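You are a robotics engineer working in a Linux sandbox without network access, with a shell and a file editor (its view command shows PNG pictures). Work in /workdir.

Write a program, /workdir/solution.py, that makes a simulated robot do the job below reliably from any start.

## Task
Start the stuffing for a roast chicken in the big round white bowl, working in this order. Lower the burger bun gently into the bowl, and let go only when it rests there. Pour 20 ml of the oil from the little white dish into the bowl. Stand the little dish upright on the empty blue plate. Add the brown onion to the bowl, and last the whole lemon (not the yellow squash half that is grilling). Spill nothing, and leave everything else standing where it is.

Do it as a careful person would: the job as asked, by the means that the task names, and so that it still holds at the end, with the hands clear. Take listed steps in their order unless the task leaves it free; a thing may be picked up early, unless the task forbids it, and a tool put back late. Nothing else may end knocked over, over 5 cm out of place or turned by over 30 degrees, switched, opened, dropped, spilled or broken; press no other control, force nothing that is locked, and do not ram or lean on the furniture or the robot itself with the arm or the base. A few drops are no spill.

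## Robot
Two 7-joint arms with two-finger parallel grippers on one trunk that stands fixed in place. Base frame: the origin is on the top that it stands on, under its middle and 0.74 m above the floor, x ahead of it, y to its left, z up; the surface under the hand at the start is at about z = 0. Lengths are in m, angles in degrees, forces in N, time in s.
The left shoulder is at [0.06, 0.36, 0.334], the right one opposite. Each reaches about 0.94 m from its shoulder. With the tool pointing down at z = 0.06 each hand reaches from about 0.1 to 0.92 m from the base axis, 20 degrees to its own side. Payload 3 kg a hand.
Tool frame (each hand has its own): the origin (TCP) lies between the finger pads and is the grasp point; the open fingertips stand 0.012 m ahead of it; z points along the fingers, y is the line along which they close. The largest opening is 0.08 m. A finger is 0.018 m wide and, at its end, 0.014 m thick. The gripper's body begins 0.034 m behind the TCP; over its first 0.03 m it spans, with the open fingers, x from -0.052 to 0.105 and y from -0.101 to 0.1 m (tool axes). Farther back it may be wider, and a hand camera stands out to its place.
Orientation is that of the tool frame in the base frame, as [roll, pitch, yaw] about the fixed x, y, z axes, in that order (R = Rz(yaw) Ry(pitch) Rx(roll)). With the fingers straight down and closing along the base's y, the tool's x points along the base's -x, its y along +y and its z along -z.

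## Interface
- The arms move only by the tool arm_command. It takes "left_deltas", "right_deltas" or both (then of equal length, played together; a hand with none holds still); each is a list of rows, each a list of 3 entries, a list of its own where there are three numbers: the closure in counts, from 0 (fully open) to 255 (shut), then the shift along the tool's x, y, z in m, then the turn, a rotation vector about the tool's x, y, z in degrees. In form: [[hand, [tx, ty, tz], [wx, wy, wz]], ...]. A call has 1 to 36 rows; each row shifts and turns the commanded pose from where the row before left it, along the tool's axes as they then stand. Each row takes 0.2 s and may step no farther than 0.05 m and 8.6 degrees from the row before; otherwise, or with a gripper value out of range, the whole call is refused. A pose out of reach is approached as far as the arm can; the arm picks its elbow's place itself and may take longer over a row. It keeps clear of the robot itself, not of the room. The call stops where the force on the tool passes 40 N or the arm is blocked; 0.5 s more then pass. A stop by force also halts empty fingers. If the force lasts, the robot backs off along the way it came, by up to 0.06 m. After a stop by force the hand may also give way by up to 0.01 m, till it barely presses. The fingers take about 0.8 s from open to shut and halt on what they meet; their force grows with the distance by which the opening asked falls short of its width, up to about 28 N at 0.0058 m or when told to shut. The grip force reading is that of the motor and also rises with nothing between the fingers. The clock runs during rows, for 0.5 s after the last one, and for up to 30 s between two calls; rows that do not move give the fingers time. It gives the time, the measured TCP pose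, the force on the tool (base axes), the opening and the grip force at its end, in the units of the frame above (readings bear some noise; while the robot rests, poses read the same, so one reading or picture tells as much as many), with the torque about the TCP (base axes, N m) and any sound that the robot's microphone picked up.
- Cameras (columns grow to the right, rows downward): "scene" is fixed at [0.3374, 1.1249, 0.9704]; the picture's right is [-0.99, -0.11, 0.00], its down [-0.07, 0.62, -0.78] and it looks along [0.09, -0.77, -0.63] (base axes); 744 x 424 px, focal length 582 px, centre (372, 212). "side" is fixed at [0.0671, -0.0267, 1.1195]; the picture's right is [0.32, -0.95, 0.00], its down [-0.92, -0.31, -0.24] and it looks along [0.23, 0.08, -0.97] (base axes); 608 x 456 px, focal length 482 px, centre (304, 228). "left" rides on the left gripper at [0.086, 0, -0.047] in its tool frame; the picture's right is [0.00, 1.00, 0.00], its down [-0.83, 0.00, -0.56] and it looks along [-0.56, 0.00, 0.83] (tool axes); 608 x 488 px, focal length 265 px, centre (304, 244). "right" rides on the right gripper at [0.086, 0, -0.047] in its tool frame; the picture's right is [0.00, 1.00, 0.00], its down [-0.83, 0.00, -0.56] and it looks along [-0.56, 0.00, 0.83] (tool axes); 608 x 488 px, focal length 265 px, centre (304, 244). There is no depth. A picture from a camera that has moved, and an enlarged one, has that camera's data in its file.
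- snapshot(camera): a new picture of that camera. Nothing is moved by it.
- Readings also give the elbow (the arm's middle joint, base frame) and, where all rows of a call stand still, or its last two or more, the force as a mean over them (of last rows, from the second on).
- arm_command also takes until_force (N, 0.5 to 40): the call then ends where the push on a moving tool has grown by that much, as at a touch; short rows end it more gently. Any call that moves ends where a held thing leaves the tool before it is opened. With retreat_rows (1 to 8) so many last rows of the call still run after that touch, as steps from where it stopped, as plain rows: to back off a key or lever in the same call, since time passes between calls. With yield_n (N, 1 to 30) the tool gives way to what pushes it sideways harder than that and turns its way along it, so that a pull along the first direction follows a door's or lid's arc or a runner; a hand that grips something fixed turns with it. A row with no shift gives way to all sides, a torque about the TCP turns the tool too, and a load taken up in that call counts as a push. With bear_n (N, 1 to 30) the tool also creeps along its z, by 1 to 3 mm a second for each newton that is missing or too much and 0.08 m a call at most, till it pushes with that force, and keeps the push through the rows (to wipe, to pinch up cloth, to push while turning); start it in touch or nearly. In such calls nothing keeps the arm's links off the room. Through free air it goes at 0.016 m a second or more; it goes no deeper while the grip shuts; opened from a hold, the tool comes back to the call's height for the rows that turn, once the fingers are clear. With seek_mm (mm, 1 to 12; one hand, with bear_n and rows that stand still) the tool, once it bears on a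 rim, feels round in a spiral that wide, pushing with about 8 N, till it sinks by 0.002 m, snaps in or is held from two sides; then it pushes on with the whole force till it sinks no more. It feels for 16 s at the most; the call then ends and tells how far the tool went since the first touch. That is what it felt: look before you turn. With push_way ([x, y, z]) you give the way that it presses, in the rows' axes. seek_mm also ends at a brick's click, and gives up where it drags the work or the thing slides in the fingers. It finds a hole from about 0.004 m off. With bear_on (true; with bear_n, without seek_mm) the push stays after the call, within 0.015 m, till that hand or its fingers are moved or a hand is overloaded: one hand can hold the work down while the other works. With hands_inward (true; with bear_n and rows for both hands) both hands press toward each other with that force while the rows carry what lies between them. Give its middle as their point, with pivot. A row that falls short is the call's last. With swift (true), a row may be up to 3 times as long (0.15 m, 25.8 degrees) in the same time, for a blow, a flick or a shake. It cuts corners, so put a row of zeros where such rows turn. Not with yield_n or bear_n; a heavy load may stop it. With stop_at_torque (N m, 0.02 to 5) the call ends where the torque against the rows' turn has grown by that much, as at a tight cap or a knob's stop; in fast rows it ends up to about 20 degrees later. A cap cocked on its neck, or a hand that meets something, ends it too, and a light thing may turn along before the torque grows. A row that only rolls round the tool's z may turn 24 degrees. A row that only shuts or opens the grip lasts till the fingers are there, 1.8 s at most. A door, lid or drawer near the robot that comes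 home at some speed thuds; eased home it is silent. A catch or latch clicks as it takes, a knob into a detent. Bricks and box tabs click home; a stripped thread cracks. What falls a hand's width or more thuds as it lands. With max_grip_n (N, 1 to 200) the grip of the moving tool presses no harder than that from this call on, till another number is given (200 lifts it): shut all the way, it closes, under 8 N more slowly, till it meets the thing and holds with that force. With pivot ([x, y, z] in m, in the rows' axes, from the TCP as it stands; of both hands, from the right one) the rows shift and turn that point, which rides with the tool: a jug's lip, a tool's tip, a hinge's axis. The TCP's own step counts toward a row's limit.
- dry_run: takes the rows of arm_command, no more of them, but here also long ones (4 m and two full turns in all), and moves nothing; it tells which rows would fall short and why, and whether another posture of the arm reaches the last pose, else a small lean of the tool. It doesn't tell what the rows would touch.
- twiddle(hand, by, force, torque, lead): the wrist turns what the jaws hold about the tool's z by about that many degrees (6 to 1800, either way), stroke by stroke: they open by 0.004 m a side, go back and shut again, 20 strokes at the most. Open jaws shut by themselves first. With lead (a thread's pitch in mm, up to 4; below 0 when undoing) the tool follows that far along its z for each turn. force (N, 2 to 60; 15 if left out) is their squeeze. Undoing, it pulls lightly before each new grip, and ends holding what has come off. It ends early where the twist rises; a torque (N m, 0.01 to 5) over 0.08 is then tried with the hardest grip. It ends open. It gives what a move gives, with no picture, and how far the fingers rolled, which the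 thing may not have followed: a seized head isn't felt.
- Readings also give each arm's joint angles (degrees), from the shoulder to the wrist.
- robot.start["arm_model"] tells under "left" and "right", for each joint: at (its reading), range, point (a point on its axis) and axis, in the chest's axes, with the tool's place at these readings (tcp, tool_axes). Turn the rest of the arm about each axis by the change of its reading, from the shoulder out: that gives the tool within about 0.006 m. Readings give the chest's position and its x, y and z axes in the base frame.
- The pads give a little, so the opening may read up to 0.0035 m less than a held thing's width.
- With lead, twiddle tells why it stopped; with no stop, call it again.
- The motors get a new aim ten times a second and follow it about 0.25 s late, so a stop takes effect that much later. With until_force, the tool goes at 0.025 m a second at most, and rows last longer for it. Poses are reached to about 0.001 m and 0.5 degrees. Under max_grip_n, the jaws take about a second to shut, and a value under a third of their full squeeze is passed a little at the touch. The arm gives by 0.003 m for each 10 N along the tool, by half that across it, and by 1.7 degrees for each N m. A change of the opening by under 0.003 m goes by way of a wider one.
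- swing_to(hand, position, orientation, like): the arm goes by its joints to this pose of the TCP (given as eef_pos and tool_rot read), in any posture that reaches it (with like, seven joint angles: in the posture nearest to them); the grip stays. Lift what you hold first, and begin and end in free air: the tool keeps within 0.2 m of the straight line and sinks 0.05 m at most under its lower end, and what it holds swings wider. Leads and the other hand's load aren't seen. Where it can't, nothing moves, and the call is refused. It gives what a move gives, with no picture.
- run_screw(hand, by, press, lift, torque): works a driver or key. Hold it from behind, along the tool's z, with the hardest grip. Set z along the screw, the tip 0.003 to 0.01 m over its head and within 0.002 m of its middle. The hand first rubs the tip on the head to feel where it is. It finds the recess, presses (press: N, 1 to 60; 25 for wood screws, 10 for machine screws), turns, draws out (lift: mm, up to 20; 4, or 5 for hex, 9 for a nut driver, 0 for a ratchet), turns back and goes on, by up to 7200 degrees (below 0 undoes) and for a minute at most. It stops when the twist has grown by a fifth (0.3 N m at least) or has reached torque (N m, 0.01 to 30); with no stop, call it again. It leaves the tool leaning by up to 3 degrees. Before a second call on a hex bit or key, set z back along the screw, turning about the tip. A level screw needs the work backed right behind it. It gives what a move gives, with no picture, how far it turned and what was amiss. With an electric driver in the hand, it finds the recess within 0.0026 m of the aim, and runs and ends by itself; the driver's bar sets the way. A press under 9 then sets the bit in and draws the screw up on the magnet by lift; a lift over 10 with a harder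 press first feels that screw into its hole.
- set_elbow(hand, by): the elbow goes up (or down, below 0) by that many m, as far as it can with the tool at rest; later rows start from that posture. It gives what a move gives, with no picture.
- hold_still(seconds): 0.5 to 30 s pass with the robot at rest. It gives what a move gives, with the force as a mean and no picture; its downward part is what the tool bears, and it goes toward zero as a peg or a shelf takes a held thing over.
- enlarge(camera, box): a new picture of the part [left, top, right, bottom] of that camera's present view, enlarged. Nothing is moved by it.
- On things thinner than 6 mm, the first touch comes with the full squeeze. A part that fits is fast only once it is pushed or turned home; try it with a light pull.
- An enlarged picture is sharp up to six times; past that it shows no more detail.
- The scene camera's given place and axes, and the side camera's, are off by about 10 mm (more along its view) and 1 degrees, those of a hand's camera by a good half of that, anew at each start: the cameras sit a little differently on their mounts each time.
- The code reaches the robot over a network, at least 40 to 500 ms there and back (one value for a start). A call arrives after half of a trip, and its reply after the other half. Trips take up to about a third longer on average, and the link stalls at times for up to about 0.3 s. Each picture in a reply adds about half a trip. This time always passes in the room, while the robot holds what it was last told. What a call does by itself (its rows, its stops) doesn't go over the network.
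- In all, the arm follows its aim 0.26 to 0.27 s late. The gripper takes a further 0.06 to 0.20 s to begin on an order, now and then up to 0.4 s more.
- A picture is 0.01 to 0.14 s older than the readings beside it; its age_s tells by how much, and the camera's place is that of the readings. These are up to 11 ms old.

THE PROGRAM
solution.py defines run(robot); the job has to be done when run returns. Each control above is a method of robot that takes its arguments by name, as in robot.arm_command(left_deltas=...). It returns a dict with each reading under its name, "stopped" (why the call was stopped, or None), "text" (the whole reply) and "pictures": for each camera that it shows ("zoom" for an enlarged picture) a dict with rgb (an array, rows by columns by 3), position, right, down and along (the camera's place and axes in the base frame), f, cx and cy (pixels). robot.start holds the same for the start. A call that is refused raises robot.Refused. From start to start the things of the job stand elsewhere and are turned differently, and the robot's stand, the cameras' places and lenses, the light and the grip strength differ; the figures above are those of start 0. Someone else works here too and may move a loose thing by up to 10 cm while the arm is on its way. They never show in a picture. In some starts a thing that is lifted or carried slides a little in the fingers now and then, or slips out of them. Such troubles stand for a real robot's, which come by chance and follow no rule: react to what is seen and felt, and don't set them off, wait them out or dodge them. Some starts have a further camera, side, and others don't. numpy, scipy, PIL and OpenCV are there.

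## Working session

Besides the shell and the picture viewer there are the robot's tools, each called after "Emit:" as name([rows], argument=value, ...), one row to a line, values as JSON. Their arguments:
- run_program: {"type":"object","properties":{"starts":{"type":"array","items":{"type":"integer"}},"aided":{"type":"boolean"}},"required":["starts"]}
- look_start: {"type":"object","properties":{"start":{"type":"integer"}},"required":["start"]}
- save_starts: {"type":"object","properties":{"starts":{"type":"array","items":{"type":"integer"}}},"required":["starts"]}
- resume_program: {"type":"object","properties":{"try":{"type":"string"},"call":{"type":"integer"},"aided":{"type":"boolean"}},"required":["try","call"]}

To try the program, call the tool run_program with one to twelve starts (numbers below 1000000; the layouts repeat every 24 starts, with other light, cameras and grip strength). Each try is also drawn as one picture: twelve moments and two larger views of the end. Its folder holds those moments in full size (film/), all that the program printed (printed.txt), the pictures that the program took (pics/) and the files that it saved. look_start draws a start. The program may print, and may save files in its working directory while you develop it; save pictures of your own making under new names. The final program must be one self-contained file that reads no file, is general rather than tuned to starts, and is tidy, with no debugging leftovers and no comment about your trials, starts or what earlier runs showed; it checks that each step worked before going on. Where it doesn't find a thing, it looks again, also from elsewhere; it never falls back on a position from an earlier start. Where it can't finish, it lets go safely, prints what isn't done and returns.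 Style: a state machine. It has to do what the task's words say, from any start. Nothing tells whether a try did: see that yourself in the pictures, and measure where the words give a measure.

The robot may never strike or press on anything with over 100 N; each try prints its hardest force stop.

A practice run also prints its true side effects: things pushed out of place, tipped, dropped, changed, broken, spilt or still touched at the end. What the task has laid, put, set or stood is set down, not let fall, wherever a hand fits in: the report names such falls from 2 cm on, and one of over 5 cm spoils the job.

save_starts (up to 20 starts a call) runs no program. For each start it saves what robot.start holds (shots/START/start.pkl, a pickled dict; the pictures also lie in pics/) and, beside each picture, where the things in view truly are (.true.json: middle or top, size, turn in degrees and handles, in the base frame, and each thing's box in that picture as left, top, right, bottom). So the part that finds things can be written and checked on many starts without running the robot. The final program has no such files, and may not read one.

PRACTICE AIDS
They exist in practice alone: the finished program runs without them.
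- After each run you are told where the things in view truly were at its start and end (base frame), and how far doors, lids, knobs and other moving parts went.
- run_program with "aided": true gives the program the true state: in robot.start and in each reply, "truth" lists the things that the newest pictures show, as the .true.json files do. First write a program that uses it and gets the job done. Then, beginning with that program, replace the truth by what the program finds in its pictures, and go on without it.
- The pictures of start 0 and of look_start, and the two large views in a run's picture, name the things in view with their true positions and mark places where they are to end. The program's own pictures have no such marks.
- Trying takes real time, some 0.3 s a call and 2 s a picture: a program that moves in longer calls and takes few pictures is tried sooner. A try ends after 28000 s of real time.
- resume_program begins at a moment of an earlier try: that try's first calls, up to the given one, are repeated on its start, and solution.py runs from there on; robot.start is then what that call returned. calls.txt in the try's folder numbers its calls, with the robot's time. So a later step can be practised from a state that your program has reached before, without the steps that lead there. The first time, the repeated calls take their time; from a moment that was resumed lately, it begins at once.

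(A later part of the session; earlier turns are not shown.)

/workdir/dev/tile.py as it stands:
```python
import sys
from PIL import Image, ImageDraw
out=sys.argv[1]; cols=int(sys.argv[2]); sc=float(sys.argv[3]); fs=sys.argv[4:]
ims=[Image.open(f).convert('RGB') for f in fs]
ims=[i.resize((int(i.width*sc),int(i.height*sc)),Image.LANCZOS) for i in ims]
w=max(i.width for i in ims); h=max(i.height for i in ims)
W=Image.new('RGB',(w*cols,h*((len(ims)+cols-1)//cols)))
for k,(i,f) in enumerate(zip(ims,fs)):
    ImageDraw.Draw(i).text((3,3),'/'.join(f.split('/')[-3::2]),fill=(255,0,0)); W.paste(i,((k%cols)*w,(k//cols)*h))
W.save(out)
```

Emit:
run_program(starts=[0], aided=true)

```text
start 0: the program ran to its end; ended at 184 s after 87 calls; force stops 0; side effects: oil dish is still touched; picture: runs/015_start0/film.png
truly, at the start (base frame, m): burger bun middle [0.32, 0.228, 0.138]; white vegetable bowl middle [0.619, -0.172, 0.033], turned 170.0 degrees; white oil dish middle [0.383, -0.218, 0.015], turned -55.0 degrees; blue meat plate middle [0.58, 0.21, 0.013], turned -90.0 degrees; onion middle [0.243, 0.367, 0.039], turned 179.0 degrees; lemon middle [0.235, -0.107, 0.029]; lid middle [0.65, -0.43, 0.282], turned -70.0 degrees; olive oil bottle middle [0.65, -0.43, 0.144], turned -70.0 degrees; pepper mill middle [0.67, -0.35, 0.09], turned -90.0 degrees; barbecue sauce bottle flip lid middle [0.38, -0.44, 0.2], turned to -0.0 degrees (shut 0.0, open 150.0); yellow squash half middle [0.487, 0.48, 0.209], turned -90.0 degrees; salt shaker middle [0.58, -0.34, 0.044], turned -90.0 degrees; dial middle [0.5, -0.43, 0.048], turned to 0.0 degrees (shut 0.0, open 355.0); thick chicken breast middle [0.558, 0.585, 0.216]; short tongs middle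 [0.818, 0.304, 0.019], turned 175.0 degrees; barbecue sauce bottle middle [0.38, -0.44, 0.098], turned -10.0 degrees
truly, at the end (base frame, m): burger bun middle [0.622, -0.137, 0.037]; white vegetable bowl middle [0.619, -0.172, 0.033], turned 170.0 degrees; white oil dish middle [0.58, 0.209, 0.054], turned 74.0 degrees; blue meat plate middle [0.58, 0.21, 0.013], turned -90.0 degrees; onion middle [0.243, 0.367, 0.039], turned 179.0 degrees; lemon middle [0.235, -0.107, 0.029]; drink can middle [0.32, 0.23, 0.058], turned -90.0 degrees; thick chicken breast middle [0.558, 0.585, 0.216]; yellow squash half middle [0.487, 0.48, 0.209], turned -90.0 degrees; short tongs middle [0.818, 0.304, 0.019], turned 175.0 degrees; cast iron grate middle [0.565, 0.682, 0.193], turned -85.0 degrees; foil drip pan middle [0.57, 0.62, 0.046], turned -85.0 degrees; gas grill middle [0.565, 0.682, 0.103], turned -85.0 degrees
truly, parts that move: barbecue sauce bottle flip lid turns from 0 (shut) to 150 (open) degrees: -0 at the start, -0 to -0 on the way, -0 at the end; dial turns from 0 (shut) to 355 (open) degrees: 0 at the start, 0 to 0 on the way, 0 at the end
.7, -2.1] J(-33,-23,66,149,13,54,41)  
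      TRUTH dish (383,-218,185)->(621,-162,184) 
    #66 136s arm_ r (628,-122,201) gap 3.7 F[-0.6, 0.8, -1.3] J(-108,-38,126,103,18,63,23)  
      TRUTH dish (621,-162,184)->(622,-162,176) 
    #67 138s arm_ r (628,-122,193) gap 3.7 F[-0.4, 0.7, -0.9] J(-108,-39,126,103,19,62,22)  
    #68 139s hold r (628,-122,193) gap 3.7 F[0.09, -0.17, -1.22] J(-108,-39,126,103,19,62,22)  
   look bowl #69 at(618,-172,0) q0.80 err(-1,0,0)
      TRUTH dish (622,-162,176)->(622,-162,94) 
    #70 142s arm_ r (629,-122,111) gap 3.7 F[-0.5, 0.1, -0.6] J(-112,-46,132,103,24,55,22)  
    #71 143s hold r (629,-122,111) gap 3.7 F[-0.09, 0.0, -1.25] J(-112,-46,132,103,24,55,22)  
   look bowl #72 at(619,-172,0) q0.58 err(0,0,0)
      TRUTH dish (622,-162,94)->(622,-162,103) tilt 17
    #73 146s arm_ r (628,-128,131) gap 3.7 F[0.6, -0.2, -1.4] J(-118,-35,137,112,34,46,10)  
      TRUTH dish (622,-162,103)->(622,-162,108) tilt 31
    #74 150s arm_ r (626,-136,143) gap 3.7 F[-0.2, -0.9, -1.0] J(-123,-30,140,117,50,43,-6)  
    #75 163s hold r (626,-136,143) gap 3.7 F[-0.06, -0.01, -0.96] J(-123,-30,140,117,50,43,-6)  
      TRUTH dish (622,-162,108)->(622,-163,95) tilt 1
    #76 166s arm_ r (629,-123,113) gap 3.7 F[0.1, 0.2, -0.7] J(-111,-47,130,104,26,55,20)  
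    #77 169s hold r (629,-123,112) gap 3.7 F[0.02, -0.08, -0.97] J(-111,-47,130,104,26,55,20)  
== stand_dish #77 t=169 todo=['dish']
   plan right best 0.12 took 0.12 end (540,201,40) (100,0,-16)
      TRUTH dish (622,-163,95)->(623,-162,183) tilt 1
    #79 171s arm_ r (630,-122,200) gap 3.7 F[-0.1, -0.2, -0.9] J(-107,-40,124,102,20,64,21)  
      TRUTH dish (623,-162,183)->(583,207,182) tilt 1
    #80 177s arm_ r (542,201,199) gap 3.7 F[-0.4, 0.4, -0.4] J(-99,-42,143,89,18,44,-58)  
      TRUTH dish (583,207,182)->(581,208,133) tilt 1
    #81 179s arm_ r (541,201,150) gap 2.6 F[0.0, 0.2, -0.6] J(-100,-47,145,90,21,40,-59)  
    #82 180s hold r (541,201,150) gap 2.6 F[0.05, 0.03, -1.03] J(-100,-47,145,90,21,40,-59)  
   look plate #83 at(581,209,0) q0.59 err(1,-1,0)
      TRUTH dish (581,208,133)->(580,209,54) tilt 1
    #84 182s arm_ r (540,201,72) gap 2.6 F[-0.1, 0.3, -0.9] J(-101,-55,146,89,28,33,-62)  
    #85 184s hold r (540,201,72) gap 2.6 F[-0.11, -0.03, -0.89] J(-101,-55,146,89,28,33,-62)  
stand_dish: the plate is not in sight
== recover #87 t=184 todo=['dish']
Not done: the dish is not on the plate; the onion is not in the bowl; the lemon is not in the bowl
calls 87 t 183.6
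```

```bash
cd /workdir && cut -c1-200 runs/015_start0/printed.txt | head -95; wc -l dev/src/*; ls runs/015_start0/pics | grep png | tr '\n' ' '
```

```text
== survey #0 t=0 todo=['bun']
== pick #20 t=40 todo=['bun']
   plan left best 0.09 took 0.09 end (347,196,141) (-140,0,-78)
    #22 46s arm_ l (415,114,164) gap 68.0 F[-0.6, 0.8, -0.5] J(35,44,6,90,-13,123,-95)  
    #23 48s hold l (415,114,164) gap 68.0 F[-0.1, 0.33, -0.04] J(35,44,6,90,-13,123,-95)  
   look bun #24 at(315,231,137) q1.00 err(-5,3,-1)
    #25 50s arm_ l (373,163,150) gap 68.0 F[-0.5, 0.1, 0.5] J(33,37,7,107,-14,114,-94)  
    #26 51s hold l (374,162,150) gap 68.0 F[0.1, 0.06, -0.27] J(33,37,7,107,-14,114,-94)  
   look bun #27 at(316,229,139) q1.00 err(-4,1,1)
    #28 54s arm_ l (342,197,142) gap 68.0 F[-0.9, 1.6, -0.3] J(32,32,7,118,-14,108,-93)  
    #29 57s arm_ l (342,197,142) gap 37.6 F[-0.08, 0.01, 0.11] J(32,32,7,118,-14,108,-93)  
    #30 59s hold l (342,197,142) gap 29.4 F[0.03, -0.1, 0.13] J(32,32,7,118,-14,108,-93)  
      TRUTH bun (320,228,138)->(322,228,207) 
    #31 62s arm_ l (343,198,222) gap 22.3 F[-0.2, -0.3, -1.3] J(31,22,8,119,-14,117,-96)  
== lay_bun #31 t=62 todo=['bun']
   plan left best 0.07 took 0.07 end (629,-115,71) (-10,0,-30)
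      TRUTH bun (322,228,207)->(617,-152,194) 
    #33 69s arm_ l (627,-122,220) gap 22.0 F[-0.5, -0.1, -0.9] J(33,37,-2,92,77,58,-29)  
    #34 70s hold l (627,-122,220) gap 22.0 F[-0.19, -0.29, -0.65] J(33,37,-2,92,77,58,-29)  
   look bowl #36 at(618,-172,0) q1.00 err(-1,0,0)
      TRUTH bun (617,-152,194)->(619,-144,106) 
    #37 73s arm_ l (628,-117,135) gap 22.0 F[0.5, -1.1, -0.3] J(35,44,-4,90,78,53,-33)  
    #38 74s hold l (627,-117,134) gap 22.0 F[-0.25, -0.1, -0.64] J(35,44,-4,90,78,53,-33)  
   look bowl #40 at(618,-172,0) q1.00 err(-1,0,0)
      TRUTH bun (619,-144,106)->(619,-144,63) 
    #41 83s arm_ l (628,-118,93) gap 22.0 F[-0.3, -0.5, -0.6] J(36,49,-4,88,76,50,-32)  
      TRUTH bun (619,-144,63)->(619,-139,44) 
    #42 89s arm_ l (627,-115,72) gap 21.9 F[0.1, 0.5, 0.3] J(47,51,-14,86,58,44,-13)  
    #43 92s hold l (628,-115,72) gap 21.9 F[-0.05, 0.32, 0.36] J(47,51,-14,86,58,44,-13)  
      TRUTH bun (619,-139,44)->(619,-142,45) 
    #44 93s arm_ l (628,-118,74) gap 28.9 F[0.4, 0.8, 0.0] J(48,51,-15,85,59,45,-13)  
    #45 95s arm_ l (627,-120,75) gap 36.2 F[-0.6, 0.0, 0.4] J(49,51,-15,85,59,45,-13)  
    #46 96s arm_ l (626,-123,76) gap 42.7 F[-0.5, 0.4, 0.1] J(49,51,-15,85,58,45,-12)  
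    #47 97s arm_ l (626,-126,79) gap 50.0 F[-0.1, 1.0, -1.3] J(49,51,-15,84,58,45,-12)  
      TRUTH bun (619,-142,45)->(622,-137,37) 
    #48 102s arm_ l (628,-107,113) gap 50.0 F[-0.1, 0.2, -0.5] J(48,46,-16,88,57,47,-12)  
    #49 104s arm_ l (640,-43,226) gap 50.0 F[-0.5, -0.1, 0.5] J(48,32,-22,95,50,56,-10)  
    #50 105s hold l (640,-44,226) gap 50.0 F[0.05, -0.05, 0.11] J(48,32,-22,95,50,56,-10)  
   look bun #51 at(623,-136,34) q0.81 err(1,1,-3)
== pick #51 t=105 todo=['oil']
    #52 112s arm_ r (445,-630,500) gap 80.1 F[0.4, 0.0, -0.1] J(-30,-14,-9,109,10,88,-108)  
   plan right best 0.40 took 0.40 end (397,-179,32) (-20,0,-16)
    #54 118s arm_ r (408,-152,136) gap 24.2 F[-0.4, 0.1, 0.7] J(-67,-15,103,146,8,44,48)  
    #55 119s hold r (408,-152,136) gap 24.2 F[0.06, -0.03, -0.07] J(-67,-15,103,146,8,44,48)  
   look dish #56 at(383,-218,0) q1.00 err(0,0,0)
    #57 121s arm_ r (400,-170,65) gap 24.2 F[0.0, -0.7, 0.1] J(-85,-25,124,148,23,34,38)  
    #58 122s hold r (400,-170,65) gap 24.2 F[-0.09, -0.01, 0.06] J(-85,-25,124,148,23,34,38)  
   look dish #59 at(383,-219,0) q0.82 err(0,-1,0)
    #60 125s arm_ r (397,-179,31) gap 24.2 F[-0.2, -0.1, -0.3] J(-93,-30,133,148,29,29,34)  
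    #61 126s arm_ r (397,-179,31) gap 4.2 F[-0.36, -0.13, 0.24] J(-93,-30,133,148,29,29,34)  
    #62 127s hold r (397,-179,31) gap 4.2 F[0.04, -0.07, 0.15] J(-93,-30,133,148,29,29,34)  
      TRUTH dish (383,-218,15)->(383,-217,96) 
    #63 131s arm_ r (397,-179,112) gap 4.2 F[0.2, 1.0, -0.7] J(-70,-17,105,151,11,38,45)  
== pour #63 t=131 todo=['oil']
   plan right best 0.02 took 0.02 end (626,-135,145) (-10,0,15)
      TRUTH dish (383,-217,96)->(383,-218,185) 
    #65 133s arm_ r (396,-180,201) gap 4.2 F[-0.4, -0.7, -2.1] J(-33,-23,66,149,13,54,41)  
      TRUTH dish (383,-218,185)->(621,-162,184) 
    #66 136s arm_ r (628,-122,201) gap 3.7 F[-0.6, 0.8, -1.3] J(-108,-38,126,103,18,63,23)  
      TRUTH dish (621,-162,184)->(622,-162,176) 
    #67 138s arm_ r (628,-122,193) gap 3.7 F[-0.4, 0.7, -0.9] J(-108,-39,126,103,19,62,22)  
    #68 139s hold r (628,-122,193) gap 3.7 F[0.09, -0.17, -1.22] J(-108,-39,126,103,19,62,22)  
   look bowl #69 at(618,-172,0) q0.80 err(-1,0,0)
      TRUTH dish (622,-162,176)->(622,-162,94) 
    #70 142s arm_ r (629,-122,111) gap 3.7 F[-0.5, 0.1, -0.6] J(-112,-46,132,103,24,55,22)  
    #71 143s hold r (629,-122,111) gap 3.7 F[-0.09, 0.0, -1.25] J(-112,-46,132,103,24,55,22)  
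   look bowl #72 at(619,-172,0) q0.58 err(0,0,0)
      TRUTH dish (622,-162,94)->(622,-162,103) tilt 17
    #73 146s arm_ r (628,-128,131) gap 3.7 F[0.6, -0.2, -1.4] J(-118,-35,137,112,34,46,10)  
      TRUTH dish (622,-162,103)->(622,-162,108) tilt 31
    #74 150s arm_ r (626,-136,143) gap 3.7 F[-0.2, -0.9, -1.0] J(-123,-30,140,117,50,43,-6)  
    #75 163s hold r (626,-136,143) gap 3.7 F[-0.06, -0.01, -0.96] J(-123,-30,140,117,50,43,-6)  
      TRUTH dish (622,-162,108)->(622,-163,95) tilt 1
    #76 166s arm_ r (629,-123,113) gap 3.7 F[0.1, 0.2, -0.7] J(-111,-47,130,104,26,55,20)  
    #77 169s hold r (629,-123,112) gap 3.7 F[0.02, -0.08, -0.97] J(-111,-47,130,104,26,55,20)  
== stand_dish #77 t=169 todo=['dish']
   plan right best 0.12 took 0.12 end (540,201,40) (100,0,-16)
      TRUTH dish (622,-163,95)->(623,-162,183) tilt 1
    #79 171s arm_ r (630,-122,200) gap 3.7 F[-0.1, -0.2, -0.9] J(-107,-40,124,102,20,64,21)  
      TRUTH dish (623,-162,183)->(583,207,182) tilt 1
    #80 177s arm_ r (542,201,199) gap 3.7 F[-0.4, 0.4, -0.4] J(-99,-42,143,89,18,44,-58)  
      TRUTH dish (583,207,182)->(581,208,133) tilt 1
    #81 179s arm_ r (541,201,150) gap 2.6 F[0.0, 0.2, -0.6] J(-100,-47,145,90,21,40,-59)  
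    #82 180s hold r (541,201,150) gap 2.6 F[0.05, 0.03, -1.03] J(-100,-47,145,90,21,40,-59)  
   look plate #83 at(581,209,0) q0.59 err(1,-1,0)
      TRUTH dish (581,208,133)->(580,209,54) tilt 1
    #84 182s arm_ r (540,201,72) gap 2.6 F[-0.1, 0.3, -0.9] J(-101,-55,146,89,28,33,-62)  
    #85 184s hold r (540,201,72) gap 2.6 F[-0.11, -0.03, -0.89] J(-101,-55,146,89,28,33,-62)  
stand_dish: the plate is not in sight
== recover #87 t=184 todo=['dish']
Not done: the dish is not on the plate; the onion is not in the bowl; the lemon is not in the bowl
calls 87 t 183.6
   18 dev/src/a_head.py
  149 dev/src/b_geom.py
   58 dev/src/c_shapes.py
  235 dev/src/d_vision.py
   57 dev/src/e_mount.py
   52 dev/src/f_room.py
  140 dev/src/g_plan.py
  339 dev/src/h_job.py
 1048 total
000_left.png 000_right.png 000_scene.png 000_side.png 003_left.png 004_right.png 007_left.png 008_right.png 010_left.png 011_right.png 014_left.png 015_right.png 018_left.png 019_right.png 021_left.png 022_right.png 029_left.png 032_left.png 043_left.png 044_right.png 048_left.png 049_right.png 064_left.png 071_right.png 074_right.png 086_right.png 090_right.png 104_right.png 107_right.png 108_left.png 
```

View /workdir/runs/015_start0/film.png

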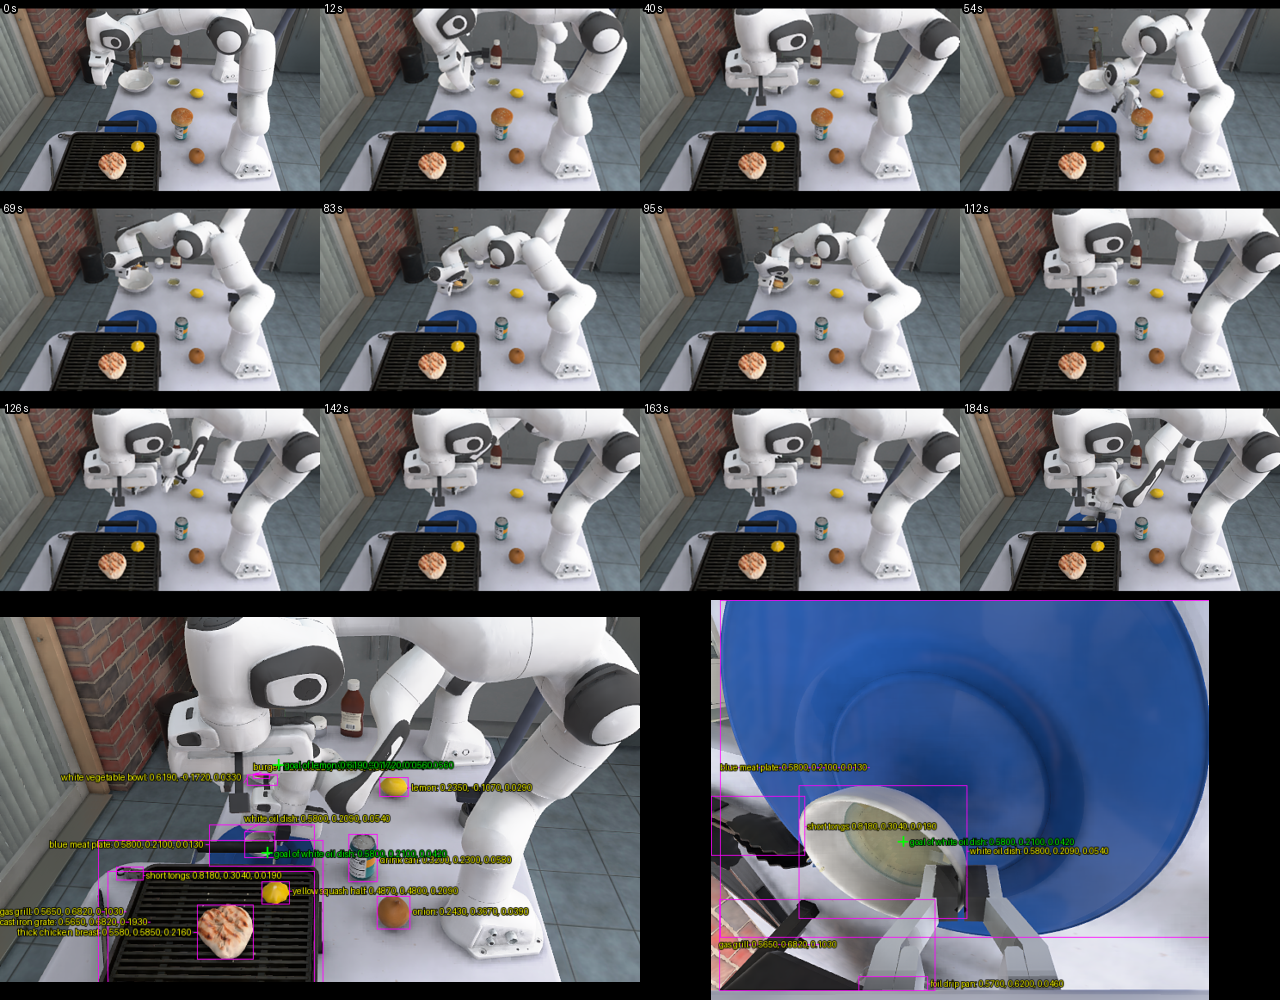

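```bash
cd /workdir && P=runs/015_start0/pics; python3 dev/tile.py dev/v.png 3 0.75 $P/029_left.png $P/032_left.png $P/043_left.png $P/044_right.png $P/048_left.png $P/064_left.png $P/074_right.png $P/086_right.png $P/090_right.png $P/104_right.png $P/107_right.png $P/108_left.png
```

```text
(no output)
```

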